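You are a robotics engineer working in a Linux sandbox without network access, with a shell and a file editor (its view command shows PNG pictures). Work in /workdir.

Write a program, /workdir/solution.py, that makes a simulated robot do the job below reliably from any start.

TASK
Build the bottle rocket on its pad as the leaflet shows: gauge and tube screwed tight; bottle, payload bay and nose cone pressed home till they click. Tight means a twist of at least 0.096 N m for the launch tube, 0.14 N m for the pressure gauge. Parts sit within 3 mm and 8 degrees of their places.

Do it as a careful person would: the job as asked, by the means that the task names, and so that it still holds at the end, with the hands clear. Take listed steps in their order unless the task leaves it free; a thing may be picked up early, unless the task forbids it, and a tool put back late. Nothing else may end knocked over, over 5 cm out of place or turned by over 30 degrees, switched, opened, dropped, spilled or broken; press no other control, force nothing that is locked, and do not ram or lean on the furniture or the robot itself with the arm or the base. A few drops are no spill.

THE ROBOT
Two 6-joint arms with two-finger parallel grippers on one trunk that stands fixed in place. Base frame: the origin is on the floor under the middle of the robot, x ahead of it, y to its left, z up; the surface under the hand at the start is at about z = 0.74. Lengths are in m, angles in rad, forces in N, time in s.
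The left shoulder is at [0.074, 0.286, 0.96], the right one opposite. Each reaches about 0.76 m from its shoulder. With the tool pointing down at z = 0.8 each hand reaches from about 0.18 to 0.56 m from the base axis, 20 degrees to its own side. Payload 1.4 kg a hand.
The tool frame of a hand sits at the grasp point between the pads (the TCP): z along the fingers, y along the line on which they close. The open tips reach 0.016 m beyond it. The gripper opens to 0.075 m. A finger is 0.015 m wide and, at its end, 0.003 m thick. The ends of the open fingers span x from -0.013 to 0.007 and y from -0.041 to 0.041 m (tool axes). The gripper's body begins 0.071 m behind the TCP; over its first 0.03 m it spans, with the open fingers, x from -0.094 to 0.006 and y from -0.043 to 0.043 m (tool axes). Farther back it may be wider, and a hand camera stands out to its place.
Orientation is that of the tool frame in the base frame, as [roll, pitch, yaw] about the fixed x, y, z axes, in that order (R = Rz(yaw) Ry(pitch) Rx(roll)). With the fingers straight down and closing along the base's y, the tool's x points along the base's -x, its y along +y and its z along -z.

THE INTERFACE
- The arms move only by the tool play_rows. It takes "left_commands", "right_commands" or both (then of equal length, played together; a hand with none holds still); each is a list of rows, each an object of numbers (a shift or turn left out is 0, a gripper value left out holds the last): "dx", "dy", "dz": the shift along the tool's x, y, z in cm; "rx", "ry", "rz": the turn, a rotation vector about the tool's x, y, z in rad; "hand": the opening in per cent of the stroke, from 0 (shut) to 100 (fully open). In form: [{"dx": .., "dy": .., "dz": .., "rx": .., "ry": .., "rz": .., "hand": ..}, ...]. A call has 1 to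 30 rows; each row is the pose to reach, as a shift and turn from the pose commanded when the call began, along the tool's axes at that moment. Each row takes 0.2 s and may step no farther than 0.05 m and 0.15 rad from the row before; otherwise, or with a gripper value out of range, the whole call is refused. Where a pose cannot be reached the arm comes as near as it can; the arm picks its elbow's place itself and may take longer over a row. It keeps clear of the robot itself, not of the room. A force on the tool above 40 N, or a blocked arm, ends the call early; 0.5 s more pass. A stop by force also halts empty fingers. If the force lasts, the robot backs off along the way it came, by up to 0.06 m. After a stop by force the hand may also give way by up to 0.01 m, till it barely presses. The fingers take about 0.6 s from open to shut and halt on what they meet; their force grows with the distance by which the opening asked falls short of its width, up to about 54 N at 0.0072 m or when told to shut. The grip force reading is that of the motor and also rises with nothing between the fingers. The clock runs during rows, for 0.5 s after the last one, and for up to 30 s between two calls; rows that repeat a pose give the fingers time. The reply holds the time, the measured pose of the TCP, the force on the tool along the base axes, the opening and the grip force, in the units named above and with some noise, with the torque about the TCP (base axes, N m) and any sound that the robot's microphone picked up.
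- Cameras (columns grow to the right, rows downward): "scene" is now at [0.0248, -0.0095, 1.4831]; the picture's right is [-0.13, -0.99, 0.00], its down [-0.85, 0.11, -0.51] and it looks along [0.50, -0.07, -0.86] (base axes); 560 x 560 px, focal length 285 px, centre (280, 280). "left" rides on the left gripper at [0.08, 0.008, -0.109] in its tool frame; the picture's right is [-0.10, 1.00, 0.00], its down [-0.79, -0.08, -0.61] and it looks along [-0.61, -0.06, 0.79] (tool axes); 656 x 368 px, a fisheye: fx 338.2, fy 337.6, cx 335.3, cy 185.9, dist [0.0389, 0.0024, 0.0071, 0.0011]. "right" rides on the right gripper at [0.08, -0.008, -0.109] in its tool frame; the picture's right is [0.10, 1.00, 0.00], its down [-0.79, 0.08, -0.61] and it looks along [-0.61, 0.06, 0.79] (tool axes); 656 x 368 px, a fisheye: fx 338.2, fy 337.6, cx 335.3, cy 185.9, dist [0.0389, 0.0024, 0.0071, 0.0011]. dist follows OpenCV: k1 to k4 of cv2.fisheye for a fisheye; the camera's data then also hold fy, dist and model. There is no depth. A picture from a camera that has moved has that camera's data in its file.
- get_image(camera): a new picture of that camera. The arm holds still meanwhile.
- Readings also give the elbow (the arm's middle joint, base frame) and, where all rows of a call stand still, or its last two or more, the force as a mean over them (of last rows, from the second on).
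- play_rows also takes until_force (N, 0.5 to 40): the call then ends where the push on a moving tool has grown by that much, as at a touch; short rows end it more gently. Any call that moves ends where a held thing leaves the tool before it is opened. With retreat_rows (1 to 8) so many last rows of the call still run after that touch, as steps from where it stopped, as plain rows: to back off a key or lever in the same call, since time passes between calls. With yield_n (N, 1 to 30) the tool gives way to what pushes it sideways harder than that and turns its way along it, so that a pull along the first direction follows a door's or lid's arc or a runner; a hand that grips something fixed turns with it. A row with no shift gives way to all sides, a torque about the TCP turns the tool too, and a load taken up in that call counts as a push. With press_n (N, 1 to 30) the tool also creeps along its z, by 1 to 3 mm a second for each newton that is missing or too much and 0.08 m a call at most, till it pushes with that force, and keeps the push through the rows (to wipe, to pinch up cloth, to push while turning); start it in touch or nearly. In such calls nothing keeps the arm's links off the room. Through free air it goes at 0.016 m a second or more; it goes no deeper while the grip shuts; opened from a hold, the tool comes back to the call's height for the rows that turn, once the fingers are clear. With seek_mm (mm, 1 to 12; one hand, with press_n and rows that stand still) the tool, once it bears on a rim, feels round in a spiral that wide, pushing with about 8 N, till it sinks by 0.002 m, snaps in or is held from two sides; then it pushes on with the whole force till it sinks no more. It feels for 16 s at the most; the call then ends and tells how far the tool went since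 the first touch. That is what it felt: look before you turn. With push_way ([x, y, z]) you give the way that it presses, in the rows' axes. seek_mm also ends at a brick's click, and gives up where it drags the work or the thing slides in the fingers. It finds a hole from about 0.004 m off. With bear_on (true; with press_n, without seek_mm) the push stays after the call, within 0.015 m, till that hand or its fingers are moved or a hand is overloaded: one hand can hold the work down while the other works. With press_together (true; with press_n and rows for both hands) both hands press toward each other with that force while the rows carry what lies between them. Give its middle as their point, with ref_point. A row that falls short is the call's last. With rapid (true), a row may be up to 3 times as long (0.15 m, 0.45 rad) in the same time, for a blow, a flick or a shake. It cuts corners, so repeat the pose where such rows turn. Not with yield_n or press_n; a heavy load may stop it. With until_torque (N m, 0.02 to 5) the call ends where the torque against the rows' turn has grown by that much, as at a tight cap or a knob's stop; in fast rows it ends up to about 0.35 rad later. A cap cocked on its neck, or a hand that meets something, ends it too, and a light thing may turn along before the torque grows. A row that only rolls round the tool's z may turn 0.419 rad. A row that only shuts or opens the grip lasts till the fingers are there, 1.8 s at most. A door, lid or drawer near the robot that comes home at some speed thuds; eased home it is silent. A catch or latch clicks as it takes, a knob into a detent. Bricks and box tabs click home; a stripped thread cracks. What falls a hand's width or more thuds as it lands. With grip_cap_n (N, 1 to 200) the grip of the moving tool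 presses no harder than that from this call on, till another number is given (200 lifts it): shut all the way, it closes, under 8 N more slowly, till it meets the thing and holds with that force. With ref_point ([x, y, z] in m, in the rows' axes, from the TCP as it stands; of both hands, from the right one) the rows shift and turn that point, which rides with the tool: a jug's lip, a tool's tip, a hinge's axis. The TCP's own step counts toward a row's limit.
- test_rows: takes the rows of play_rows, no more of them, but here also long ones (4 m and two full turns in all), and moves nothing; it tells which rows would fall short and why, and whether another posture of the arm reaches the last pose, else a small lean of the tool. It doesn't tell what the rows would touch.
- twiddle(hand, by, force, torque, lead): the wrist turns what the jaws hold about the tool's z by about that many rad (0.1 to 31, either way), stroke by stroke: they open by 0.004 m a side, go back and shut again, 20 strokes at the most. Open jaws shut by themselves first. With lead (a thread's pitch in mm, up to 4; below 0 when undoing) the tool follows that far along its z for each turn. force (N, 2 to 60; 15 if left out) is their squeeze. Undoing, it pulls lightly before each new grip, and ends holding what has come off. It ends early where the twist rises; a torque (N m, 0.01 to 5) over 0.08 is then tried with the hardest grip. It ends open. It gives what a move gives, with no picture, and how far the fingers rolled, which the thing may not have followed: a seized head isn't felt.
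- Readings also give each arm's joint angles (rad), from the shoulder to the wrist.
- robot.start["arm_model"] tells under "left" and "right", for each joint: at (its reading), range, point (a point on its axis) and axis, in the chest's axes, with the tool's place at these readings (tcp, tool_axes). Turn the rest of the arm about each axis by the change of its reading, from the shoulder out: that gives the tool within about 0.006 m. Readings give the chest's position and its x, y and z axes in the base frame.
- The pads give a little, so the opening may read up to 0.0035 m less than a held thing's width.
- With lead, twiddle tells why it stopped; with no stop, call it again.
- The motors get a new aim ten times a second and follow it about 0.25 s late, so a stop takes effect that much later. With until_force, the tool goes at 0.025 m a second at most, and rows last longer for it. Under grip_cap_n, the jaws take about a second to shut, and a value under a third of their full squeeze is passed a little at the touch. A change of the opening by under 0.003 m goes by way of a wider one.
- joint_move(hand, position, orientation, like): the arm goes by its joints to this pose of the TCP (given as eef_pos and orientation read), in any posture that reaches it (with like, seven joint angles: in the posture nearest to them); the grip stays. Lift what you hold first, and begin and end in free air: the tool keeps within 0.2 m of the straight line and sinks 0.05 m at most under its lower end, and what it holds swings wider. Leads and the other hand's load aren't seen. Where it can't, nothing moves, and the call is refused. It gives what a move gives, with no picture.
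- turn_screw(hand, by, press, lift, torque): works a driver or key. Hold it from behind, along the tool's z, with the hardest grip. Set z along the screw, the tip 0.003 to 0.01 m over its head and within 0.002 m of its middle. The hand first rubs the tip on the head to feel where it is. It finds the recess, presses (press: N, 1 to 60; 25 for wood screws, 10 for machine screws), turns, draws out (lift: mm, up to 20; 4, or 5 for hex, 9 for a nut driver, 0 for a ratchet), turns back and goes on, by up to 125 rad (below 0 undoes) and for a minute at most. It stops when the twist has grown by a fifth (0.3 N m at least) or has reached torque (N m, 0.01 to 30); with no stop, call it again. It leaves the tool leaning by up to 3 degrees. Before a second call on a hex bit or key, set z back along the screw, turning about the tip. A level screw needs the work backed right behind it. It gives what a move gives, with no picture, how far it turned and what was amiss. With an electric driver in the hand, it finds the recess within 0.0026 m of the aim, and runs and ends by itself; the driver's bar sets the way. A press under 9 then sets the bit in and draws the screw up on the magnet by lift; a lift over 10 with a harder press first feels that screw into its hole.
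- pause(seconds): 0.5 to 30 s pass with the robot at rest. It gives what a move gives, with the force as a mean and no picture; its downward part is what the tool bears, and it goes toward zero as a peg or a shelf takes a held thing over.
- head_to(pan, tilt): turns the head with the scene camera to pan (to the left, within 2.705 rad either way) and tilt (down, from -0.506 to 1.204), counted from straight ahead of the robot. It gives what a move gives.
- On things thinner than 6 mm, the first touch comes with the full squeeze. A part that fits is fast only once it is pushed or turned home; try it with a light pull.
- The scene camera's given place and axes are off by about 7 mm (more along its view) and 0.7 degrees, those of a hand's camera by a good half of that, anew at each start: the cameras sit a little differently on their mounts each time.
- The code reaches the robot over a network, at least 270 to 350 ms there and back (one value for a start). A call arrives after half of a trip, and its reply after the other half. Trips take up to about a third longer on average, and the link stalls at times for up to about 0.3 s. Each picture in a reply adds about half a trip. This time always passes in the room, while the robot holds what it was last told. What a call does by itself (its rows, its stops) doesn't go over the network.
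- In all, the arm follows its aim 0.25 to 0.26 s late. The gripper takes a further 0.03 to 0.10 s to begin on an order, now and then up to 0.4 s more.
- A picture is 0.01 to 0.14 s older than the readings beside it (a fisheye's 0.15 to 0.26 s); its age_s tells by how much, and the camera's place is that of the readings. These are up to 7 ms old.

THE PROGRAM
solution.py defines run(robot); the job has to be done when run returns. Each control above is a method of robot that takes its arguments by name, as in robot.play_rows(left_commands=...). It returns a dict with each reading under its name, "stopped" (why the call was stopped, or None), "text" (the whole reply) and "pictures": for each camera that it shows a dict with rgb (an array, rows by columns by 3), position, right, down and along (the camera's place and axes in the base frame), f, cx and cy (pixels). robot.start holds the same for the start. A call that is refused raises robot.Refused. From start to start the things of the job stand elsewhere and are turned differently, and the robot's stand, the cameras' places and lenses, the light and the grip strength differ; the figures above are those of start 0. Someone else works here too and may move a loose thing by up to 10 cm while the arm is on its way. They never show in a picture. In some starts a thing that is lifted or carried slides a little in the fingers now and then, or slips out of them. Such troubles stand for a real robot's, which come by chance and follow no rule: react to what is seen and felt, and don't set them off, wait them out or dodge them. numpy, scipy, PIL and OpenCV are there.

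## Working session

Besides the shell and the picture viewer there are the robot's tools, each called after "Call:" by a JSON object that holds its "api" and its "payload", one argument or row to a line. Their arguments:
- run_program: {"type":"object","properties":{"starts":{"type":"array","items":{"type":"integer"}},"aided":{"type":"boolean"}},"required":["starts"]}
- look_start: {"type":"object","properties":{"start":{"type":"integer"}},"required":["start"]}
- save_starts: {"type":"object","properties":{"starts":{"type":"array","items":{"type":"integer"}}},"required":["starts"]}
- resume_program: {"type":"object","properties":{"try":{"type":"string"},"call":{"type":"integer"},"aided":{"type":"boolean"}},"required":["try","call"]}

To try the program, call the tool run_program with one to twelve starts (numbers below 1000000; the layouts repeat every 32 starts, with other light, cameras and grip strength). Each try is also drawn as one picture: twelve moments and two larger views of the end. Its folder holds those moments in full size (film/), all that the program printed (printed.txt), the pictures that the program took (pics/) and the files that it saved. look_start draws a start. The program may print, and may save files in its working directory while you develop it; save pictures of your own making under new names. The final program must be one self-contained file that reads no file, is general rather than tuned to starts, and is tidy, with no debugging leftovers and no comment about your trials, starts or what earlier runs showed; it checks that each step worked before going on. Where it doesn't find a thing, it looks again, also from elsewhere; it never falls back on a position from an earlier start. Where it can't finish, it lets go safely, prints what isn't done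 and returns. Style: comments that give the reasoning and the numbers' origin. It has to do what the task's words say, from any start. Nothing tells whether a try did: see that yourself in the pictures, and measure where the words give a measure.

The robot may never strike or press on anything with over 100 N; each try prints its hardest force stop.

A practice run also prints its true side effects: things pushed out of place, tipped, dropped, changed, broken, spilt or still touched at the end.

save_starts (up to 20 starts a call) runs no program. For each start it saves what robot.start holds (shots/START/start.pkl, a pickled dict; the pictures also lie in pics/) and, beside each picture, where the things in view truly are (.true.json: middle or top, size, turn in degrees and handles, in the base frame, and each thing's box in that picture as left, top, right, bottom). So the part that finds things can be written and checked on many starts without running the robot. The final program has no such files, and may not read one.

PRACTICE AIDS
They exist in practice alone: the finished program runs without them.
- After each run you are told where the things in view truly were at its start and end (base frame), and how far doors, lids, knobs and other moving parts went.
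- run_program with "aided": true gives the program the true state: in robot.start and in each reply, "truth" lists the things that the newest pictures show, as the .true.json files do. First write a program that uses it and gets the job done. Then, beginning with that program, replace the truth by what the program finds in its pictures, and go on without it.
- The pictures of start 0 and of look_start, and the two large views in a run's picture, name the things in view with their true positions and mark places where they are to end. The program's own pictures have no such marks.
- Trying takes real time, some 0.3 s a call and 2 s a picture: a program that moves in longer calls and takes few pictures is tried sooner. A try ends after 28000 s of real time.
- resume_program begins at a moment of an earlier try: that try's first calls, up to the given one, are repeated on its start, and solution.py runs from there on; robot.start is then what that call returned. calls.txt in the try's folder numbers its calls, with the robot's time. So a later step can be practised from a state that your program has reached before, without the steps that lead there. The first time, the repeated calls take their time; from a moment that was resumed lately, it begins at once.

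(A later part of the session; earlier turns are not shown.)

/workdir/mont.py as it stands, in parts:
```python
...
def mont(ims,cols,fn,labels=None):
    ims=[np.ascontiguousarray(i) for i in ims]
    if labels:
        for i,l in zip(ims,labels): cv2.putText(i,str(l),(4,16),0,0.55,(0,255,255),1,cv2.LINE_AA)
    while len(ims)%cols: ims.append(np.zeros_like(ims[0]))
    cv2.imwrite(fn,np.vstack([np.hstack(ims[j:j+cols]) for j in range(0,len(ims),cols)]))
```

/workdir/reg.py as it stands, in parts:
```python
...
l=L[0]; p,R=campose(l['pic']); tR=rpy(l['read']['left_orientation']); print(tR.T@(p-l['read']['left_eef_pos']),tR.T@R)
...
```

```bash
cd /workdir; cat gfit.py; cat tab.py; cat mont.py; cat lg.py; cat sfm.py | head -60
```

```text
# offline bundle adjustment of cameras, things and their dimensions on edges
import sfm
from geo import *
from lib1 import fk,toq,SIDE,rpy
from mont import mont
import scipy.sparse as sp, scipy.sparse.linalg as spl, sys
np.set_printoptions(precision=2,suppress=True,linewidth=200)
NA=20; SG=np.array(([.004]*3+[.007]*3+[.02,.02,.03,.05,.05]+[.004]*3+[.005]*2+[.003,.005,.01,.01])*2)
def grav(side,q):
    p,R,P,A=fk(side,q,True)
    cm=[(P[1]+P[2])/2,(P[2]+P[3])/2,(P[3]+P[4])/2,P[4]+R[:,2]*0.06]; m=[1.2,1.0,0.4,0.9]; first=[1,2,3,5]
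    return np.array([sum(A[j]@np.cross(c-P[j],[0,0,-9.8*mm]) for c,mm,f in zip(cm,m,first) if f>=j) for j in range(6)])
def setup(fn,only=None):
    L=pickle.load(open(fn,'rb'))
    th={}
    for l in L:
        k=0
        fins=[t for t in l['truth'] if t['name']=='rocket fin']
        for t in l['truth']:
            if t['name'] in NAMES and t['name']!='rocket fin': th.setdefault(NAMES[t['name']],truepose(t))
        if len(fins)==4:
            for k,t in enumerate(fins): th.setdefault(f'fin{k}',truepose(t))
    if 'stand' not in th: T=th['tube'][1]; th['stand']=('stand',frame([*(T[:3,3]-T[:3,0]*0.05)[:2],0.74],T[:3,:3]))
    rows=[];D=[]
    for l in L:
        s=SIDE[l['cam']]; p,R=sfm.campose(l['pic']); q=toq(s,l['read'][l['cam']+'_joint angles']); tp,tR,P,A=fk(s,q,True)
        B=np.array([np.r_[tR[:,k],0,0,0] for k in range(3)]+[np.r_[np.cross(tR[:,k],p-tp),tR[:,k]] for k in range(3)]+[np.r_[np.cross(A[j],p-P[j]),A[j]] for j in range(5)]+[np.r_[e,0,0,0] for e in np.eye(3)]+[np.r_[np.cross(e,p-P[0]),e] for e in np.eye(3)[:2]]+[np.r_[np.cross(A[j],p-P[j]),A[j]]*grav(s,q)[j] for j in range(1,5)]).T
        Z=0*B; c=p-[0.3,0,1]; Gg=np.array([np.r_[e,0,0,0] for e in np.eye(3)]+[np.r_[np.cross(e,c),e] for e in np.eye(3)]+[np.r_[c,0,0,0]]).T
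        l['B']=np.hstack([B,Z] if s>0 else [Z,B]); l['T0']=frame(p,R); l['tool']=frame(tp,tR)
        if l['n']>=50: D.append((np.hstack([l['B'],Gg]),offset(l['T0'],frame(l['P'],l['R']))))
    W=np.array([1,1,1,.35,.35,.35])/0.0007
    A=np.vstack([d[0]*W[:,None] for d in D]); b=np.hstack([d[1]*W for d in D])
    sg=np.r_[SG*.6,[.1]*7]
    x=np.linalg.solve(A.T@A+np.diag(sg**-2),A.T@b)[:40]
    return L,th,x
def project(T,X): return sfm.proj(carry(inv(T),X))
def cast(items,T,uv):
    rays=sfm.rays(uv)@T[:3,:3].T; depth=np.full(len(uv),np.inf); who=np.full(len(uv),-1); col=np.zeros(len(uv),int)
    for i,(S,B) in enumerate(items):
        d,f=S.cast(carry(inv(B),T[:3,3]),rays@B[:3,:3]); m=d<depth; depth[m]=d[m]; who[m]=i*1000+f[m]; col[m]=S.paint[f[m]]
    return depth,who,col
def samples(items,i,T,mask=None,spacing=2.5):
    S,B=items[i]; eye=carry(inv(B),T[:3,3]); E=S.edges(eye); C=inv(T)@B
    X=carry(C,E[:,:3]); u=sfm.proj(X); t=sfm.proj(X+E[:,3:]@C[:3,:3].T*1e-3)-u; ln=norm(t)
    cum=np.floor(np.cumsum(ln)/spacing); k=np.flatnonzero((np.diff(cum,prepend=0)>0)&(u[:,0]>6)&(u[:,0]<650)&(u[:,1]>6)&(u[:,1]<362)&(X[:,2]>0.02))
    if mask is not None: k=k[mask[u[k,1].astype(int),u[k,0].astype(int)]>0]
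    u=u[k]; n=unit(t[k])[:,::-1]*[1,-1]; r=norm(X[k])
    if not len(k): return k,u,n,np.zeros(0,bool),np.zeros((0,2),int)
    d,w,c=[a.reshape(4,-1) for a in cast(items,T,np.vstack([u+n*o for o in(-2.2,-.4,.4,2.2)]))]
    own=w//1000==i
    gap=np.minimum(d,9)-r
    vis=(gap[1:3]>np.where(own[1:3],-.012,-.003)).all(0)&(own[1:3]&(gap[1:3]<.006)).any(0)&((w[1]!=w[2])|(abs(gap[1]-gap[2])>.008))
    hue=(c[1]!=c[2])&(c[0]==c[1])&(c[2]==c[3]); clean=(w[0]==w[1])&(w[2]==w[3])
    ok=vis&(hue|clean)
    return k[ok],u[ok],n[ok],hue[ok],c[1:3].T[ok]
def search(img,u,n,R):
    s=np.arange(-R-1,R+1.01,.5); t=n[:,::-1]*[1,-1]
    P=sum(cv2.remap(img,*(u[:,None]+s[:,None]*n[:,None]+o*t[:,None]).astype(np.float32).transpose(2,0,1),cv2.INTER_CUBIC) for o in(-1,0,1))/3
    g=norm(P[:,2:]-P[:,:-2]); s=s[1:-1]; pk=(g[:,1:-1]>g[:,:-2])&(g[:,1:-1]>=g[:,2:])
    sc=np.where(pk,g[:,1:-1],0)*np.exp(-.5*(s[1:-1]/(R*.7))**2); j=sc.argmax(1)+1; a=np.arange(len(u))
    d=s[j]+.25*(g[a,j-1]-g[a,j+1])/(g[a,j-1]-2*g[a,j]+g[a,j+1]-1e-9)
    return d,np.where(sc.max(1)>0,g[a,j],0)
FIX={'pad':['W','sh','b'],'fin':['h'],'nose':['h'],'stand':['y','h'],'collar':['h'],'tube':['h'],'ballast':['h'],'gauge':['h'],'rack':['ra','rb','y0','y1','z']}
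class Set:
    def __init__(s,fn):
        s.L,s.th,s.x=setup(fn); s.d=np.zeros((len(s.L),6)); s.names=list(s.th); s.B={k:v[1].copy() for k,v in s.th.items()}
        s.mask={}
        for c in SIDE:
            g=np.stack([l['pic']['rgb'].max(2) for l in s.L if l['cam']==c]); m=(np.percentile(g,80,axis=0)<95).astype(np.uint8); m[:120]=0
            s.mask[c]=1-cv2.dilate(m,np.ones((13,13)))
    def cam(s,j): return nudged(s.L[j]['T0'],s.L[j]['B']@s.x+s.d[j])
def fit(sets,rounds,geo=True):
    for R in rounds:
        shapes={n:build(n,G[n]) for n in G if n!='finger'}
        gk=[(n,k) for n in shapes for k in G[n] if k not in FIX.get(n,[])] if geo else []
        pert={}
        for n,k in gk: g=dict(G[n]); g[k]+=1e-3; pert[n,k]=build(n,g)
        off=len(gk); base=[]
        for s in sets: base.append(off); off+=40+6*len(s.L)+6*len(s.names)
        H=np.zeros((off,off)); b=np.zeros(off); stat={}
        for s,o in zip(sets,base):
            ob=o+40+6*len(s.L)
            for j,l in enumerate(s.L):
                if l['tag'].startswith(('hys','open')): continue
                T=s.cam(j); img=cv2.GaussianBlur(l['pic']['rgb'].astype(np.float32),(0,0),0.6); items=[(shapes[s.th[n][0]],s.B[n]) for n in s.names]
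                for i,nm in enumerate(s.names):
                    S,B=items[i]; kind=s.th[nm][0]; dist=norm(B[:3,3]-T[:3,3])
                    if dist>(0.33 if kind!='pad' else .5): continue
                    k,u,n,hue,_=samples(items,i,T,s.mask[l['cam']])
                    if len(k)<10: continue
                    d,g=search(img,u,n,R); eye=carry(inv(B),T[:3,3]); E=S.edges(eye)[:,:3]; X=carry(B,E[k])
                    D=np.stack([((project(T,X+e*1e-6)-u)*n).sum(1)/1e-6 for e in np.eye(3)],1)
                    Jc=-np.hstack([D,np.cross(X-T[:3,3],D)]); Jb=np.hstack([D,np.cross(X-B[:3,3],D)])
                    cols=[];Jg=[]
                    for a,key in enumerate(gk):
                        if key[0]==kind:
                            E2=pert[key].edges(eye)[:,:3]
                            if E2.shape==E.shape and abs(E2-E).max()<1e-4: cols.append(a); Jg.append((((E2-E)[k]@B[:3,:3].T)*D).sum(1)/1e-3)
                    J=np.column_stack(Jg+[Jc@l['B'],Jc,Jb]); cols=np.r_[cols,o+np.arange(40),o+40+6*j+np.arange(6),ob+6*i+np.arange(6)].astype(int)
                    w=np.clip((g-2)/8,0,1)*np.where(hue,1,.5)/(1+(d/(R/5))**2)**1.5
                    H[np.ix_(cols,cols)]+=J.T@(J*w[:,None]); b[cols]+=J.T@(w*d)
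                    stat.setdefault(kind,[]).append(abs(d[g>4]))
            def prior(c,sig,val): c=c+np.arange(len(sig)); H[c,c]+=np.array(sig)**-2.; b[c]-=val*np.array(sig)**-2.
            prior(o,SG,s.x)
            for j in range(len(s.L)): prior(o+40+6*j,[.0008]*3+[.002]*3,s.d[j])
            for i,nm in enumerate(s.names):
                k=s.th[nm][0]; loose=k in('fin','tube'); prior(ob+6*i,[.03 if k=='stand' else .001]*2+[1e-5]+[.02 if loose else 1e-4]*2+[.1 if k=='stand' else .01],offset(s.th[nm][1],s.B[nm]))
        H[np.arange(len(gk)),np.arange(len(gk))]+=1/.5**2
        dx=np.linalg.solve(H,b)*1.3
        for a,(n,k) in enumerate(gk): G[n][k]+=float(np.clip(dx[a],-2,2))
        for s,o in zip(sets,base):
            s.x+=dx[o:o+40]; s.d+=dx[o+40:o+40+6*len(s.L)].reshape(-1,6); ob=o+40+6*len(s.L)
            for i,nm in enumerate(s.names): s.B[nm]=nudged(s.B[nm],dx[ob+6*i:ob+6*i+6])
        print(R,{k:round(float(np.median(np.hstack(v))),2) for k,v in stat.items()},flush=True)
def view(s,j,nm=None,size=440,half=None):
    l=s.L[j]; T=s.cam(j); items=[(build(s.th[n][0],G[s.th[n][0]]),s.B[n]) for n in s.names]
    if nm is None: c=np.array([328,184.]); half=328
    else:
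        S,B=items[s.names.index(nm)]; c=project(T,carry(B,S.centre)); half=half or 338*S.radius/norm(carry(B,S.centre)-T[:3,3])*1.05
    z=size/2/half; M=np.array([[-z,0,size/2+z*c[0]],[0,-z,size/2+z*c[1]]])
    im=cv2.warpAffine(np.ascontiguousarray(l['pic']['rgb'][:,:,::-1]),M,(size,size),flags=cv2.INTER_CUBIC)
    im=(255*(im/255.)**0.8).astype(np.uint8)
    for i in range(len(items)):
        k,u,n,hue,_=samples(items,i,T,s.mask[l['cam']],spacing=7/z)
        for p,h in zip(u,hue): cv2.circle(im,tuple(((M@[*p,1])*16).astype(int)),14,(255,255,0) if h else (255,0,255),-1,cv2.LINE_AA,4)
    return im
def save(sets): pickle.dump(sets,open('sets.pkl','wb')); pickle.dump(G,open('geo.pkl','wb'))
def show():
    for n in G: print(n,{k:round(v,2) for k,v in G[n].items()})
RGB=np.array([(110,125,138),(65,90,65),(150,35,30),(180,140,20),(35,75,150),(160,80,30),(150,110,65),(190,188,180),(110,110,112),(75,73,72),(25,25,25),(130,95,20),(45,45,45)],np.float32)
def coarse(s,win=28):
    shapes={n:build(n,G[n]) for n in G if n!='finger'}; obs=[]
    for j,l in enumerate(s.L):
        if l['tag'].startswith(('hys','open')): continue
        T=s.cam(j); img=l['pic']['rgb'].astype(np.float32); items=[(shapes[s.th[n][0]],s.B[n]) for n in s.names]
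        for i,nm in enumerate(s.names):
            if nm not in('collar','can','nose','seal','ballast','chute','bay','gauge','pad','tube','bottle','stand','fin0'): continue
            S,B=items[i]; X=carry(B,S.centre); cs=S.corners
            if nm=='pad': X=carry(B,[-.03,0,.03]); cs=np.array(list(itertools.product((-.05,-.01),(-.02,.02),(.02,.042))))
            if norm(X-T[:3,3])>.4 or carry(inv(T),X)[2]<.05: continue
            u=project(T,carry(B,cs)); lo=np.maximum(u.min(0)-4,0).astype(int); hi=np.minimum(u.max(0)+4,[655,367]).astype(int)
            if (hi-lo<0.5*(u.max(0)-u.min(0))).any() or s.mask[l['cam']][lo[1]:hi[1],lo[0]:hi[0]].mean()<.8: continue
            gx,gy=np.meshgrid(np.arange(lo[0],hi[0]),np.arange(lo[1],hi[1])); _,_,c=cast(items,T,np.c_[gx.ravel(),gy.ravel()].astype(float))
            tp=RGB[c].reshape(*gx.shape,3); big=cv2.copyMakeBorder(img,win,win,win,win,cv2.BORDER_REPLICATE)[lo[1]:hi[1]+2*win,lo[0]:hi[0]+2*win]
            m=cv2.matchTemplate(big,tp,cv2.TM_CCOEFF_NORMED); _,v,_,at=cv2.minMaxLoc(m)
            if v>(.35 if nm=='bottle' else .55): obs.append((j,X,project(T,X)+np.array(at)-win))
    from scipy.optimize import least_squares
    sg=SG
    def f(x): s.x=x; return np.r_[np.hstack([project(s.cam(j),X)-u for j,X,u in obs])/2,x/sg]
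    r=least_squares(f,s.x,loss='soft_l1',x_scale=sg); s.x=r.x; print(len(obs),np.median(abs(r.fun))*2,(r.x*1000).round(0).reshape(2,-1))
import json,pickle,numpy as np
def things(i):
    out={}
    for c in ['scene','right','left']:
        d=json.load(open(f'shots/{i}/pics/000_{c}.true.json'))
        fins=[]
        for t in d['things']:
            if t['name']=='rocket fin': fins.append(t)
            else: out[t['name']]=t
        if len(fins)>len(out.get('fins',[])): out['fins']=fins
    return out
if __name__=='__main__':
  names=['launch pad','pressure gauge','launch tube','neck seal','release collar','fin can','fin holder','rocket bottle','payload bay','ballast weight','rolled parachute','nose cone']
  print(names)
  alln=set()
  for i in range(32):
    T=things(i); alln|=set(T)
    s=f'{i:2d} '
    for n in names:
        if n in T:
            t=T[n]; s+=f"{t['centre'][0]*100:3.0f},{t['centre'][1]*100:3.0f}"+(f"/{t['yaw']:4.0f}" if n in('launch pad','fin holder','launch tube') else '')+' |'
        else: s+='   --   |'
    print(s, T['launch pad']['foot_top_z'], [f['yaw'] for f in T.get('fins',[])][:1])
  print(alln)
  for i in range(32):
    s=pickle.load(open(f'shots/{i}/start.pkl','rb'))
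    print(i,s['left_eef_pos'],s['left_orientation'],s['right_eef_pos'],s['right_orientation'],s['chest position'],s['head pan, tilt'],s['pictures']['scene']['f'],s['pictures']['left']['f'],s['pictures']['right']['f'])
import cv2,numpy as np,pickle,sys
def mont(ims,cols,fn,labels=None):
    ims=[np.ascontiguousarray(i) for i in ims]
    if labels:
        for i,l in zip(ims,labels): cv2.putText(i,str(l),(4,16),0,0.55,(0,255,255),1,cv2.LINE_AA)
    while len(ims)%cols: ims.append(np.zeros_like(ims[0]))
    cv2.imwrite(fn,np.vstack([np.hstack(ims[j:j+cols]) for j in range(0,len(ims),cols)]))
import pickle,sys,numpy as np,cv2
from mont import mont
L=pickle.load(open(f'runs/{sys.argv[1]}/log.pkl','rb')); idx=[int(a) for a in sys.argv[2:]] or range(len(L))
ims=[]
for i in idx:
    l=L[i]; im=l['pic']['rgb'][:,:,::-1]
    im=cv2.resize(im[130:445],(656,368)) if l['cam']=='scene' else im[::-1,::-1]
    ims.append((255*(im/255.)**0.8).astype(np.uint8))
mont(ims,2,'v/a.png',[f"{i} {L[i]['tag']}" for i in idx])
from lib1 import *
import sys, scipy.sparse as sp, scipy.sparse.linalg as spl
K=np.array([0.0389,0.0024,0.0071,0.0011]); FX,FY,CX,CY=338.2,337.6,335.3,185.9
def proj(X):
    r=np.hypot(X[...,0],X[...,1])+1e-12; t=np.arctan2(r,X[...,2]); t2=t*t
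    d=t*(1+t2*(K[0]+t2*(K[1]+t2*(K[2]+t2*K[3]))))/r
    return np.stack([FX*X[...,0]*d+CX,FY*X[...,1]*d+CY],-1)
def rays(uv):
    x=(uv[...,0]-CX)/FX; y=(uv[...,1]-CY)/FY; d=np.hypot(x,y)+1e-12; t=d.copy()
    for _ in range(8): t2=t*t; t=d/(1+t2*(K[0]+t2*(K[1]+t2*(K[2]+t2*K[3]))))
    return np.stack([np.sin(t)*x/d,np.sin(t)*y/d,np.cos(t)],-1)
def campose(pic): return np.array(pic['position']),Rot.from_matrix(np.array([pic['right'],pic['down'],pic['along']]).T).as_matrix()
def main(runs,out):
    L=[l for r in runs for l in pickle.load(open(f'runs/{r}/log.pkl','rb')) if l['cam']!='scene']
    mask={}
    for c in SIDE:
        g=np.stack([l['pic']['rgb'].max(2) for l in L if l['cam']==c]); m=(np.percentile(g,80,axis=0)<105).astype(np.uint8)
        mask[c]=(1-cv2.dilate(m,np.ones((13,13))))*255; cv2.imwrite(f'v/mask_{c}.png',mask[c])
    sift=cv2.SIFT_create(1500,contrastThreshold=0.015,enable_precise_upscale=True); F=[]
    for l in L:
        k,d=sift.detectAndCompute(cv2.cvtColor(l['pic']['rgb'],cv2.COLOR_RGB2GRAY),mask[l['cam']])
        d=np.sqrt(d/d.sum(1,keepdims=True)); uv=np.array([x.pt for x in k]); F.append((uv,d,rays(uv)))
    C=[campose(l['pic']) for l in L]
    par={}
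    def find(a):
        while par.setdefault(a,a)!=a: par[a]=par[par[a]]; a=par[a]
        return a
    for i in range(len(L)):
        for j in range(i):
            S=F[i][1]@F[j][1].T; b=S.argmax(1); s=np.sort(S,1)[:,-2:]; dd=np.sqrt(np.maximum(2-2*s,1e-9))
            ok=(dd[:,1]<0.75*dd[:,0])&(S.argmax(0)[b]==np.arange(len(b)))
            a=np.where(ok)[0]; b=b[ok]
            if len(a)<14: continue
            x=F[i][2][a]; y=F[j][2][b]
            E,m=cv2.findEssentialMat(x[:,:2]/x[:,2:],y[:,:2]/y[:,2:],np.eye(3),cv2.RANSAC,0.999,0.003)
            if E is None or m.sum()<14: continue
            for u,v in zip(a[m[:,0]>0],b[m[:,0]>0]): par[find((i,u))]=find((j,v))
    tr={}
    for a in list(par): tr.setdefault(find(a),[]).append(a)
    tr=[t for t in tr.values() if len(t)>=3 and len({i for i,_ in t})==len(t)]
    P=np.array([c[0] for c in C]); Rc=np.array([c[1] for c in C]); P0=P.copy(); R0=Rc.copy()
    X=[];ci=[];pi=[];uv=[]
    for t in tr:
        A=np.zeros((3,3)); b=np.zeros(3)
        for i,u in t: d=Rc[i]@F[i][2][u]; M=np.eye(3)-np.outer(d,d); A+=M; b+=M@P[i]
        if np.linalg.eigvalsh(A)[0]/len(t)<0.004: continue
        x=np.linalg.solve(A,b)
        if any((x-P[i])@(Rc[i]@F[i][2][u])<0.08 for i,u in t): continue
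        for i,u in t: ci.append(i); pi.append(len(X)); uv.append(F[i][0][u])
        X.append(x)
    X=np.array(X); ci=np.array(ci); pi=np.array(pi); uv=np.array(uv); n=len(L); print(n,len(X),len(ci))
    for it in range(40):
        sc=max(0.5,20*0.8**it)
        Y=np.einsum('nji,nj->ni',Rc[ci],X[pi]-P[ci]); u=proj(Y); e=u-uv
        D=np.stack([(proj(Y+np.eye(3)[k]*1e-6)-u)/1e-6 for k in range(3)],-1)@Rc[ci].transpose(0,2,1)
        Jr=-np.cross((X[pi]-P[ci])[:,None,:],D)
        w=1/np.sqrt(1+(e**2).sum(1)/sc**2)/0.4
        J=np.concatenate([-D,Jr,D],2)*w[:,None,None]
        cols=np.concatenate([ci[:,None]*6+np.arange(6),6*n+pi[:,None]*3+np.arange(3)],1)
        J=sp.csr_matrix((J.ravel(),(np.repeat(np.arange(2*len(ci)),9),np.repeat(cols[:,None],2,1).ravel())),shape=(2*len(ci),6*n+3*len(X)))
```

View /workdir/v/leaf.png

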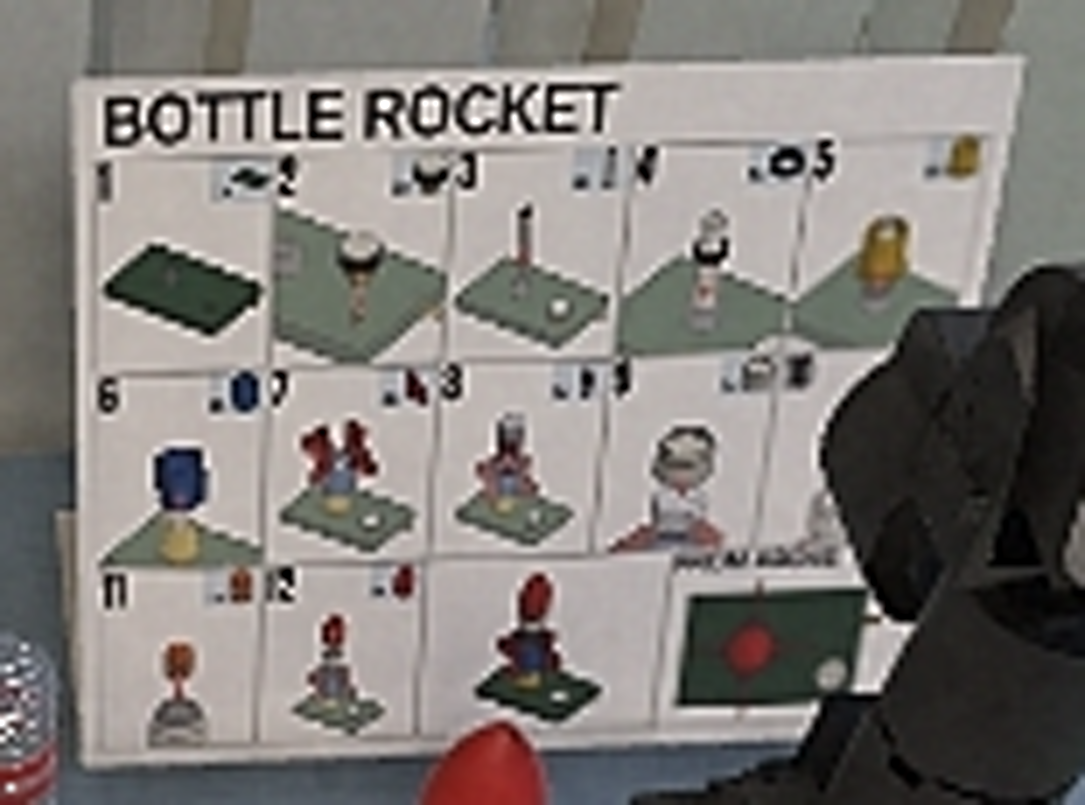

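View /workdir/start0/pics/000_scene.png

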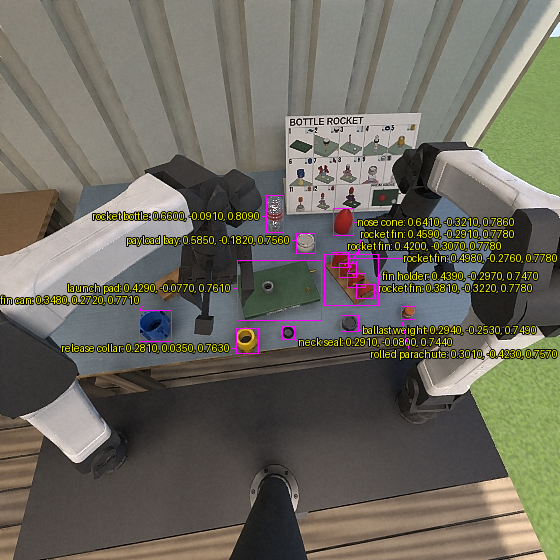

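```bash
cd /workdir; python3 tab.py | cut -c1-170 | head -45; cat shots/0/pics/000_scene.true.json | head -c 1500; ls runs; python3 -c "
import pickle;G=pickle.load(open('geo.pkl','rb'))
for n in G: print(n,{k:round(v,2) for k,v in G[n].items()})"
```

```text
['launch pad', 'pressure gauge', 'launch tube', 'neck seal', 'release collar', 'fin can', 'fin holder', 'rocket bottle', 'payload bay', 'ballast weight', 'rolled parachut
 0  43, -8/ -82 | 64, 15 | 53, 17/ -56 | 29, -8 | 28,  4 | 35, 27 | 44,-30/ -68 | 66, -9 | 58,-18 | 29,-25 | 30,-42 | 64,-32 | [0.74, 0.782] [-68.0]
 1  36,  1/  -7 | 45, 14 | 50, 26/ -68 | 32, 14 | 31, 26 | 34, 42 | 32,-16/ -94 | 60, 37 | 46,-14 | 20,-28 | 18, -2 | 34,-32 | [0.74, 0.782] [-94.0]
 2  40, 11/ -86 | 55, 12 | 42, 37/ -95 | 45, 28 | 58, 32 | 26, 22 | 34,-10/ -88 | 32, 47 | 27,  6 | 49, -9 | 51,-23 | 58,  2 | [0.74, 0.782] [-88.0]
 3  48, -2/ 159 | 53, 37 | 38, 16/-105 | 28, 13 | 26,  2 | 27, 22 | 40,-22/ -60 | 45, 21 | 55,-18 | 57,-27 | 50,-33 | 26,-25 | [0.74, 0.782] [-60.0]
 4  41,  5/ -93 | 32, 33 | 55, 27/-130 | 56, -1 | 28,-13 | 27, 21 | 43,-19/ -58 | 41, 40 | 58,-20 | 25,-22 | 37,-31 | 36,-40 | [0.74, 0.782] [-58.0]
 5  49,  7/  -9 | 49, 50 | 58, 30/ -94 | 39, 26 | 72, 17 | 42, 36 |   --   | 57, 21 | 60,-36 | 36,-31 | 69,  6 | 64,-26 | [0.74, 0.782] [-114.0]
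 6  45,-11/  15 | 35, 18 | 50, 16/ -94 | 62, 12 | 34,  9 | 49,  6 | 38,-33/-115 | 26, -6 | 52,-26 | 35,-50 | 60,-26 | 53,-40 | [0.74, 0.782] [-115.0]
 7  45,  4/ -90 | 32, 18 | 60, 20/ -89 | 69, 13 | 45, 25 | 32, 31 | 41,-16/ -73 | 56, 48 | 49,-29 | 32, -5 | 58,  7 | 33,-35 | [0.74, 0.782] [-73.0]
 8  37, -6/-178 | 29, 10 | 50, 14/ -89 | 40, 12 | 52, 33 | 27, 24 | 40,-21/-101 | 64, 12 | 60,-26 | 33,-37 | 26,-24 | 43,-40 | [0.74, 0.782] [-101.0]
 9  56,  1/  11 | 42, 15 | 66, 23/-112 | 38,  7 | 52, 21 | 41, 26 | 44,-24/-101 | 51, 35 | 48,-39 | 57,-40 | 57,-27 | 58,-19 | [0.74, 0.782] [-101.0]
10  32,  4/ 177 | 41, 29 | 50, 31/ -95 | 33, 21 | 54, 14 | 29, 32 | 36,-16/ -69 | 42, 18 | 54,  2 | 32,-38 | 32,-29 | 54,-12 | [0.74, 0.782] [-69.0]
11  47,  0/ -34 | 56, 32 | 65, 18/ -90 | 40, 22 | 57, 41 | 41, 41 | 55,-22/-114 | 51, 20 | 70, -0 | 71,-10 | 39,-30 | 70,-40 | [0.74, 0.782] [-114.0]
12  35,  9/ -90 | 53, 33 | 43, 27/ -96 | 23,  6 | 28, 28 | 45, 48 | 32,-10/ -90 | 48, 13 | 35,-33 | 47,-15 | 28,-20 | 48,  0 | [0.74, 0.782] [-90.0]
13  43,-10/ -84 | 28,-21 | 58,  3/ -82 | 34, 11 | 59, -8 | 42, 20 | 44,-30/ -86 | 44,  9 | 62,-40 | 62,-49 | 57,-27 | 40,-47 | [0.74, 0.782] [-86.0]
14  52, -9/ -84 | 38,  6 | 74,  8/-100 | 68,-14 | 37,-14 | 39, 22 | 52,-33/ -96 | 55, 16 | 68,-34 | 40,-51 | 36,-29 | 54,-47 | [0.74, 0.782] [-96.0]
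15  48,-11/ -92 | 55, 11 | 71,  8/-109 | 64,-13 | 45, 10 | 45, 21 | 42,-31/ -87 | 72, 31 | 65,-33 | 35,-16 | 65,-25 | 50,-41 | [0.74, 0.782] [-87.0]
16  39,  4/  38 | 25, 31 | 59, 17/ -85 | 41, 38 | 28, 23 | 31, 47 |   --   | 48, 27 | 63,  7 | 36,-38 | 24,-13 | 25,-20 | [0.74, 0.782] [-100.0]
17  46, -4/ 174 | 50, 17 | 65, 25/-109 | 72, -1 | 38, 21 | 45, 36 | 52,-24/ -80 | 73,  9 | 67, -9 | 58,-44 | 58,-35 | 41,-42 | [0.74, 0.782] [-80.0]
18  44,  5/  12 | 34, 43 | 51, 29/ -82 | 43, 19 | 33, 26 | 23, 14 | 37,-14/ -74 | 55, 38 | 22,  2 | 25,-25 | 50, -7 | 38,-26 | [0.74, 0.782] [-74.0]
19  37,  3/ -91 | 26,  8 | 58, 20/ -66 | 27, 41 | 27, 22 | 36, 34 | 33,-19/ -76 | 48, 41 | 55, -5 | 28,-29 | 26, -0 | 42,-31 | [0.74, 0.782] [-76.0]
20  50, -6/ -93 | 35, -2 | 53, 21/ -87 | 66, 30 | 37,  8 | 41, 26 | 47,-26/ -88 | 68,  3 | 65, -5 | 50,-35 | 41,-45 | 64,-42 | [0.74, 0.782] [-88.0]
21  40,  1/-178 | 45, 22 | 58, 28/ -64 | 29, 36 | 30, 18 | 38, 36 | 31,-16/ -85 | 47, 14 | 47,-40 | 28,-30 | 46,-24 | 49,-14 | [0.74, 0.782] [-85.0]
22  49,  5/ -89 | 22, 30 | 39, 34/-102 | 20, 23 | 24, 40 | 32,  3 |   --   | 31, 16 | 29,-38 | 21, 11 | 27,-27 | 41,-28 | [0.74, 0.782] [-85.0]
23  49,  9/ 157 | 77, 33 | 47, 36/ -81 | 43, 28 | 32, 30 | 34, 43 | 40,-10/ -75 | 67, 31 | 59, -7 | 30,  4 | 46,-23 | 32,-27 | [0.74, 0.782] [-75.0]
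24  33,  4/ -90 | 48, -4 | 50, 21/-114 | 52,  5 | 19, -0 | 38, 30 | 35,-18/ -89 | 38, 40 | 52,-17 | 20,-18 | 45,-26 | 31,-40 | [0.74, 0.782] [-89.0]
25  43,  6/-116 | 28,  8 | 51, 25/ -90 | 64, 34 | 26, -3 | 37, 29 | 32,-18/ -74 | 50, 48 | 31,-35 | 57,-36 | 48,-29 | 58,-25 | [0.74, 0.782] [-74.0]
26  46, 11/ 168 | 58, 39 | 69, 29/ -92 | 34, 33 | 45, 35 | 56, 55 |   --   | 66,  9 | 39,-32 | 36,-10 | 55,-21 | 65, -7 | [0.74, 0.782] [-92.0]
27  41, -8/  -1 | 47, 34 | 45,  5/-112 | 59, -2 | 74, 14 | 33, 27 |   --   | 65,  5 | 60,-24 | 42,-38 | 31,-29 | 63,-13 | [0.74, 0.782] [-105.0]
28  40, -5/ -11 | 32, 25 | 58, 22/ -55 | 57, -2 | 23, 13 | 40, 37 | 35,-21/ -89 | 24, 41 | 39, 15 | 22,  1 | 22,-17 | 46,-32 | [0.74, 0.782] [-89.0]
29  44,-10/ -91 | 29,  8 | 56, 14/ -80 | 43, 10 | 30, -2 | 36, 29 |   --   | 69, 13 | 61, -6 | 31,-42 | 32,-21 | 47,-50 | [0.74, 0.782] [-71.0]
30  50, -6/ -90 | 37, 14 | 64, 15/-107 | 36, -6 | 51, 14 | 46, 35 | 42,-28/ -90 | 66, -1 | 64,-22 | 58,-35 | 62, -7 | 51,-48 | [0.74, 0.782] [-90.0]
31  54,  6/ 121 | 37, 30 | 59, 26/ -88 | 71, 27 | 31, 40 | 34,  7 | 43,-18/ -90 | 45, 27 | 57,-18 | 34,-30 | 30,-16 | 46,-30 | [0.74, 0.782] [-90.0]
{'neck seal', 'fins', 'bottle holder', 'rolled parachute', 'launch tube', 'launch pad', 'rocket bottle', 'pressure gauge', 'payload bay', 'fin can', 'ballast weight', 'fi
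0 [0.2679, 0.0584, 1.0097] [3.138, 0.003, -3.141] [0.3256, -0.3191, 0.9623] [3.135, 0.004, -3.136] [0.0001, 0.0, 0.9599] [-0.133, 1.038] 285.4 338.2 338.2
1 [0.2921, 0.1618, 1.0133] [-3.136, -0.002, 3.142] [0.313, -0.1072, 0.9629] [-3.136, -0.018, -3.136] [0.0001, -0.0003, 0.9601] [0.058, 1.061] 222.8 338.2 338.2
2 [0.282, 0.1779, 1.0192] [-3.137, -0.005, -3.141] [0.3072, -0.1277, 0.962] [3.136, -0.003, -3.138] [-0.0, 0.0002, 0.9599] [0.316, 1.07] 246.3 338.2 338.2
3 [0.2721, 0.0322, 0.9952] [-3.14, 0.007, 3.14] [0.3286, -0.2181, 0.9631] [3.138, -0.004, 3.141] [-0.0, -0.0001, 0.9601] [0.04, 1.091] 238.6 338.2 338.2
4 [0.3236, 0.0805, 0.9629] [-3.133, 0.0, 3.14] [0.3263, -0.2224, 0.9624] [3.136, 0.0, 3.141] [-0.0, 0.0001, 0.96] [-0.024, 1.087] 265.8 338.2 338.2
5 [0.2604, 0.4645, 0.9617] [3.133, -0.002, -3.14] [0.2622, -0.4606, 1.0091] [-3.124, 0.0, 3.136] [0.0001, -0.0001, 0.9601] [0.148, 1.164] 233.5 338.2 338.2
6 [0.2722, 0.0323, 0.9642] [-3.14, 0.007, 3.138] [0.2957, -0.2616, 1.0234] [3.136, 0.002, 3.14] [0.0002, -0.0, 0.96] [-0.318, 1.058] 275.9 338.2 338.2
7 [0.2917, 0.1617, 1.0123] [3.14, -0.005, -3.141] [0.3091, -0.1175, 0.996] [-3.134, -0.021, -3.136] [0.0001, -0.0001, 0.96] [-0.026, 1.054] 253.3 338.2 338.2
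8 [0.294, 0.4071, 0.9616] [3.129, -0.007, -3.14] [0.3168, -0.236, 0.9636] [3.137, 0.002, 3.142] [0.0001, -0.0, 0.96] [-0.119, 0.937] 259.9 338.2 338.2
9 [0.322, 0.0941, 0.9628] [3.138, 0.003, 3.142] [0.2258, -0.5023, 0.9624] [-3.126, -0.002, 3.137] [0.0, 0.0002, 0.96] [-0.012, 0.85] 269.7 338.2 338.2
10 [0.3133, 0.1147, 0.9899] [-3.138, -0.002, 3.138] [0.3089, -0.1255, 0.9858] [3.138, -0.004, -3.14] [-0.0, 0.0, 0.96] [0.002, 1.1] 260.5 338.2 338.2
{"time_s": 0.0, "things": [{"name": "launch pad", "centre": [0.429, -0.077, 0.761], "size": [0.245, 0.14, 0.042], "yaw": -82.0, "tilt": 0, "foot_top_z": [0.74, 0.782], "box": [237, 260, 321, 320]}, {"name": "neck seal", "centre": [0.291, -0.08, 0.744], "size": [0.033, 0.033, 0.008], "yaw": -3.0, "tilt": 0, "foot_top_z": [0.74, 0.748], "box": [282, 326, 294, 339]}, {"name": "release collar", "centre": [0.281, 0.035, 0.763], "size": [0.058, 0.058, 0.046], "yaw": -34.0, "tilt": 0, "foot_top_z": [0.74, 0.786], "box": [236, 328, 258, 353]}, {"name": "fin can", "centre": [0.348, 0.272, 0.771], "size": [0.076, 0.076, 0.063], "yaw": 133.0, "tilt": 0, "foot_top_z": [0.74, 0.803], "box": [139, 310, 171, 341]}, {"name": "rocket fin", "centre": [0.381, -0.322, 0.778], "size": [0.055, 0.01, 0.064], "yaw": -68.0, "tilt": 0, "foot_top_z": [0.746, 0.81], "box": [356, 284, 374, 298]}, {"name": "rocket fin", "centre": [0.42, -0.307, 0.778], "size": [0.055, 0.01, 0.064], "yaw": -68.0, "tilt": 0, "foot_top_z": [0.746, 0.81], "box": [347, 273, 365, 287]}, {"name": "rocket fin", "centre": [0.459, -0.291, 0.778], "size": [0.055, 0.01, 0.064], "yaw": -68.0, "tilt": 0, "foot_top_z": [0.746, 0.81], "box": [339, 263, 356, 277]}, {"name": "rocket fin", "centre": [0.498, -0.276, 0.778], "size": [0.055, 0.01, 0.064], "yaw": -68.0, "tilt": 0, "foot_top_z": [0.746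, 0.81], "box": [331, 252, 348, 267]}, {"name": "ballast weight", "centre": [0.294, -0.253, 0.749], "size": [0.043, 0.043, 0.018], "yaw": -143.0, 002_start1
004_start0
005_start0
006_start0
007_start0
007_start4
008_start4
009_start4
010_start4
011_start4
012_start4
013_start4
014_start4
015_start4
016_start4
017_start4
018_start4
019_start4
020_start4
021_start4
022_start4
022_start7
pad {'L': 113.08, 'W': 70, 'H': 20.46, 'b': 0.8, 'sx': -27.84, 'sy': -0.99, 'sr': 16.14, 'si': 10.2, 'sc': 11.74, 'sh': 42, 'ux': 84.57, 'uy': -37.53, 'ur': 4.13, 'uh': 31.99}
seal {'r': 16.47, 'ri': 10.51, 'h': 6.84}
collar {'rf': 29.1, 'hf': 4.46, 'r': 23.92, 'h': 46, 'ri': 17.29}
can {'r': 29.69, 'ri': 27.83, 'h': 62.89, 'rh': 19.43, 'hh': 1.75, 'hc': 12.0, 'x1': 35.1, 'x2': 37.99, 'y0': 2.65, 'y1': 5.64, 'y2': 7.97, 'z0': 2.43, 'z1': 55.7}
fin {'t': 4.1, 'w': 5.04, 'h': 64, 'b': 1.96, 'L': 55.15, 'ht': 21.2, 'x': 11.84}
ballast {'r': 21.24, 'h': 18, 'ri': 14.54, 'd': 12.9}
chute {'r': 13.56, 'h': 33.94, 'c': 2.86, 'z0': 14.88, 'z1': 19.49}
tube {'r': 9.96, 'h': 95, 'ri': 6.51}
bay {'r': 30.18, 'h1': 24.05, 'r2': 26.2, 'h': 32.57, 'ri': 23.32, 'd': 23.95}
nose {'r0': 29.06, 'r1': 29.19, 'r2': 29.63, 'r3': 28.27, 'r4': 24.54, 'r5': 17.7, 'r6': 11.02, 'r7': 5.71, 'h': 93}
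gauge {'r': 19.7, 'h': 28, 'z0': 13.19, 'rd': 17.98, 'rb': 11.54}
bottle {'r': 26.29, 'z0': 73.59, 'z1': 82.25, 'z2': 91.56, 'z3': 99.67, 'rn': 15.21, 'z4': 15.27, 'z5': 19.49}
rack {'x': 42.24, 'y': 80.75, 'h': 5.18, 'ra': -16, 'rb': 26, 'y0': 2.5, 'y1': 7, 'z': 15}
stand {'x': 85.64, 'y': 32, 'h': 22}
finger {'xa': 2, 'xb': -5, 'za': 16, 'ta': 2.5, 'xm': 3, 'tm': 6, 'xn': -17, 'xc': 6, 'zc': -58, 'tc': 28, 'xd': -64, 'td': 24, 'xe': 5, 'te': 24, 'ze': -40}
```

```bash
cd /workdir; for r in runs/0*; do [ -f $r/log.pkl ] && python3 -c "
import pickle;L=pickle.load(open('$r/log.pkl','rb'));print('$r',len(L),' '.join(f'{i}:'+l['tag']+l['cam'][0].upper() for i,l in enumerate(L))[:700])"; done; python3 - <<'E'
import pickle,cv2,numpy as np
from mont import mont
ims=[]
for i in (0,5,9):
    s=pickle.load(open(f'shots/{i}/start.pkl','rb'))
    for c in('left','right'): ims.append((255*(s['pictures'][c]['rgb'][:,:,::-1]/255.)**0.7).astype(np.uint8))
mont(ims,2,'v/a.png')
print(s['pictures']['left'].keys(),s['pictures']['scene'].keys(), s.keys())
E
```

```text
runs/006_start0 21 0:rolled parachuteR 1:rolled parachuteR 2:ballast weightR 3:ballast weightR 4:neck sealR 5:neck sealR 6:finR 7:finR 8:finR 9:finR 10:padR 11:padR 12:padR 13:collarL 14:collarL 15:collarL 16:canL 17:canL 18:canL 19:tubeL 20:gaugeL
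runs/007_start0 65 0:sceneS 1:calL 2:calL 3:calL 4:calL 5:calL 6:calL 7:calL 8:calL 9:calL 10:calL 11:calL 12:calL 13:calL 14:calL 15:calL 16:calL 17:calL 18:calL 19:calL 20:calL 21:calL 22:calL 23:calL 24:calL 25:calL 26:calL 27:calR 28:calR 29:calR 30:calR 31:calR 32:calR 33:calR 34:calR 35:calR 36:calR 37:calR 38:calR 39:calR 40:calR 41:calR 42:calR 43:calR 44:calR 45:calR 46:calR 47:calR 48:calR 49:calR 50:calR 51:calR 52:calR 53:hys01R 54:hys0-1R 55:hys11R 56:hys1-1R 57:hys21R 58:hys2-1R 59:hys31R 60:hys3-1R 61:hys41R 62:hys4-1R 63:hys51R 64:hys5-1R
runs/007_start4 65 0:sceneS 1:calL 2:calL 3:calL 4:calL 5:calL 6:calL 7:calL 8:calL 9:calL 10:calL 11:calL 12:calL 13:calL 14:calL 15:calL 16:calL 17:calL 18:calL 19:calL 20:calL 21:calL 22:calL 23:calL 24:calL 25:calL 26:calL 27:calR 28:calR 29:calR 30:calR 31:calR 32:calR 33:calR 34:calR 35:calR 36:calR 37:calR 38:calR 39:calR 40:calR 41:calR 42:calR 43:calR 44:calR 45:calR 46:calR 47:calR 48:calR 49:calR 50:calR 51:calR 52:calR 53:hys01R 54:hys0-1R 55:hys11R 56:hys1-1R 57:hys21R 58:hys2-1R 59:hys31R 60:hys3-1R 61:hys41R 62:hys4-1R 63:hys51R 64:hys5-1R
runs/008_start4 34 0:finR 1:finR 2:finR 3:finR 4:finR 5:finR 6:bayR 7:noseR 8:noseR 9:ballastR 10:ballastR 11:studR 12:studR 13:socketL 14:socketL 15:sealL 16:canL 17:canL 18:canL 19:gaugeL 20:gaugeL 21:bottleL 22:bottleL 23:tubeL 24:tubeL 25:open100L 26:open75L 27:open50L 28:open25L 29:open0L 30:handR 31:handR 32:handR 33:handR
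runs/009_start4 6 0:allS 1:gauge heldL 2:overL 3:overL 4:onL 5:twL
runs/010_start4 5 0:L 1:L 2:L 3:L 4:L
runs/011_start4 7 0:L 1:L 2:L 3:L 4:L 5:L 6:L
runs/012_start4 5 0:allS 1:launch tubeL 2:launch tubeL 3:launch tubeL 4:L
runs/013_start4 7 0:L 1:L 2:L 3:L 4:L 5:L 6:allS
runs/014_start4 16 0:allS 1:allS 2:neck sealL 3:neck sealL 4:neck sealL 5:neck sealL 6:leftL 7:allS 8:release collarR 9:release collarR 10:release collarR 11:release collarR 12:leftR 13:allS 14:allS 15:fin canL
runs/015_start4 8 0:allS 1:fin canL 2:fin canL 3:fin canL 4:leftL 5:can onL 6:can onL 7:allS
runs/016_start4 10 0:allS 1:preR 2:upR 3:overR 4:overR 5:overR 6:downR 7:downR 8:downR 9:downR
runs/017_start4 10 0:allS 1:preR 2:upR 3:overR 4:overR 5:overR 6:downR 7:downR 8:downR 9:downR
runs/018_start4 3 0:R 1:R 2:swungR
runs/019_start4 7 0:allS 1:rocket bottleL 2:rocket bottleL 3:rocket bottleL 4:rocket bottleL 5:leftL 6:allS
runs/020_start4 7 0:allS 1:allS 2:payload bayR 3:payload bayR 4:payload bayR 5:leftR 6:allS
runs/021_start4 17 0:allS 1:allS 2:ballastL 3:ballastL 4:ballastL 5:leftL 6:allS 7:parachuteR 8:parachuteR 9:parachuteR 10:leftR 11:allS 12:noseR 13:noseR 14:noseR 15:leftR 16:allS
dict_keys(['position', 'right', 'down', 'along', 'f', 'cx', 'cy', 'fy', 'dist', 'model', 'age_s', 'rgb']) dict_keys(['position', 'right', 'down', 'along', 'f', 'cx', 'cy', 'age_s', 'rgb']) dict_keys(['stopped', 'text', 'clock', 'left_eef_pos', 'left_orientation', 'left_wrist_force', 'left_moment', 'left_finger_gap', 'left_gripper_force', 'left_joint angles', 'left_elbow', 'right_eef_pos', 'right_orientation', 'right_wrist_force', 'right_moment', 'right_finger_gap', 'right_gripper_force', 'right_joint angles', 'right_elbow', 'chest position', 'chest axes', 'head pan, tilt', 'pictures', 'arm_model'])
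```

View /workdir/v/a.png

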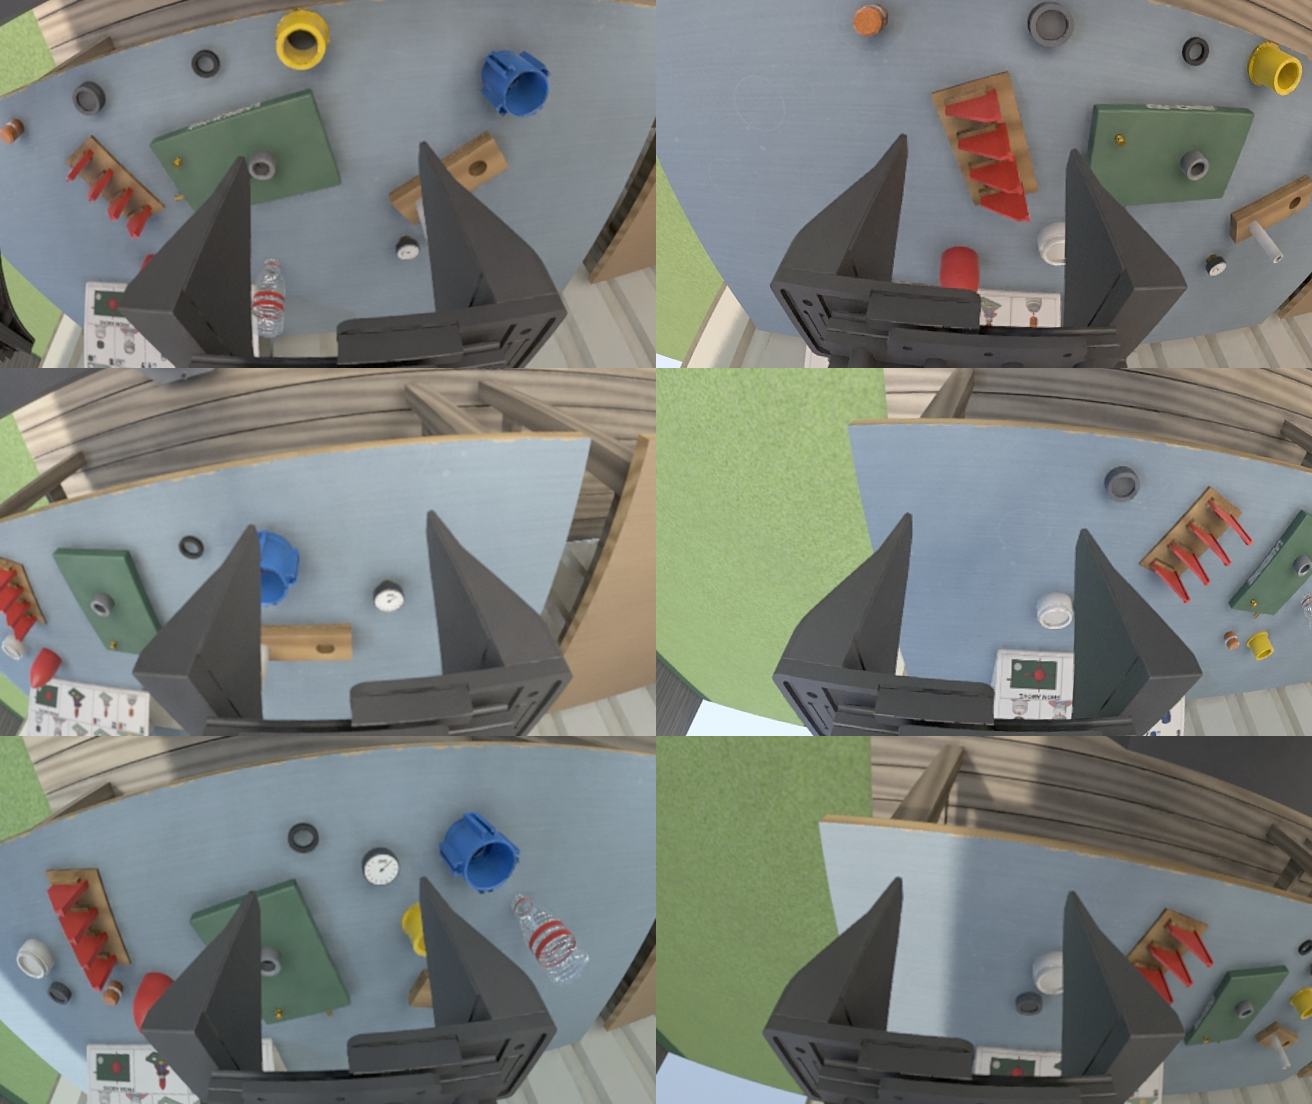

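```bash
cd /workdir; df -h . | tail -1; python3 - <<'E'
import pickle,cv2,numpy as np
from mont import mont
L=pickle.load(open('runs/008_start4/log.pkl','rb'))
ims=[]
for i in (25,27,29):
    im=L[i]['pic']['rgb'][:,:,::-1]; print(L[i]['read']['left_finger_gap'])
    im=(255*np.clip(im/170.,0,1)**0.6).astype(np.uint8)
    im=cv2.resize(im[128:368,90:590],None,fx=2,fy=2,interpolation=cv2.INTER_CUBIC)
    for x in range(100,590,50): cv2.putText(im,str(x),((x-90)*2,12),0,.4,(0,0,255)); im[14:22,(x-90)*2]=(0,0,255)
    for y in range(150,368,50): cv2.putText(im,str(y),(0,(y-128)*2),0,.4,(0,0,255)); im[(y-128)*2,:30]=(0,0,255)
    ims.append(im)
mont(ims,1,'v/a.png')
ims=[]
for i in range(30,34): ims.append((255*(L[i]['pic']['rgb'][::-1,::-1,::-1]/255.)**0.6).astype(np.uint8))
mont(ims,2,'v/b.png')
E
```

```text
/dev/vda        252G  2.2G   80G   3% /
0.075
0.0379
0.0
```

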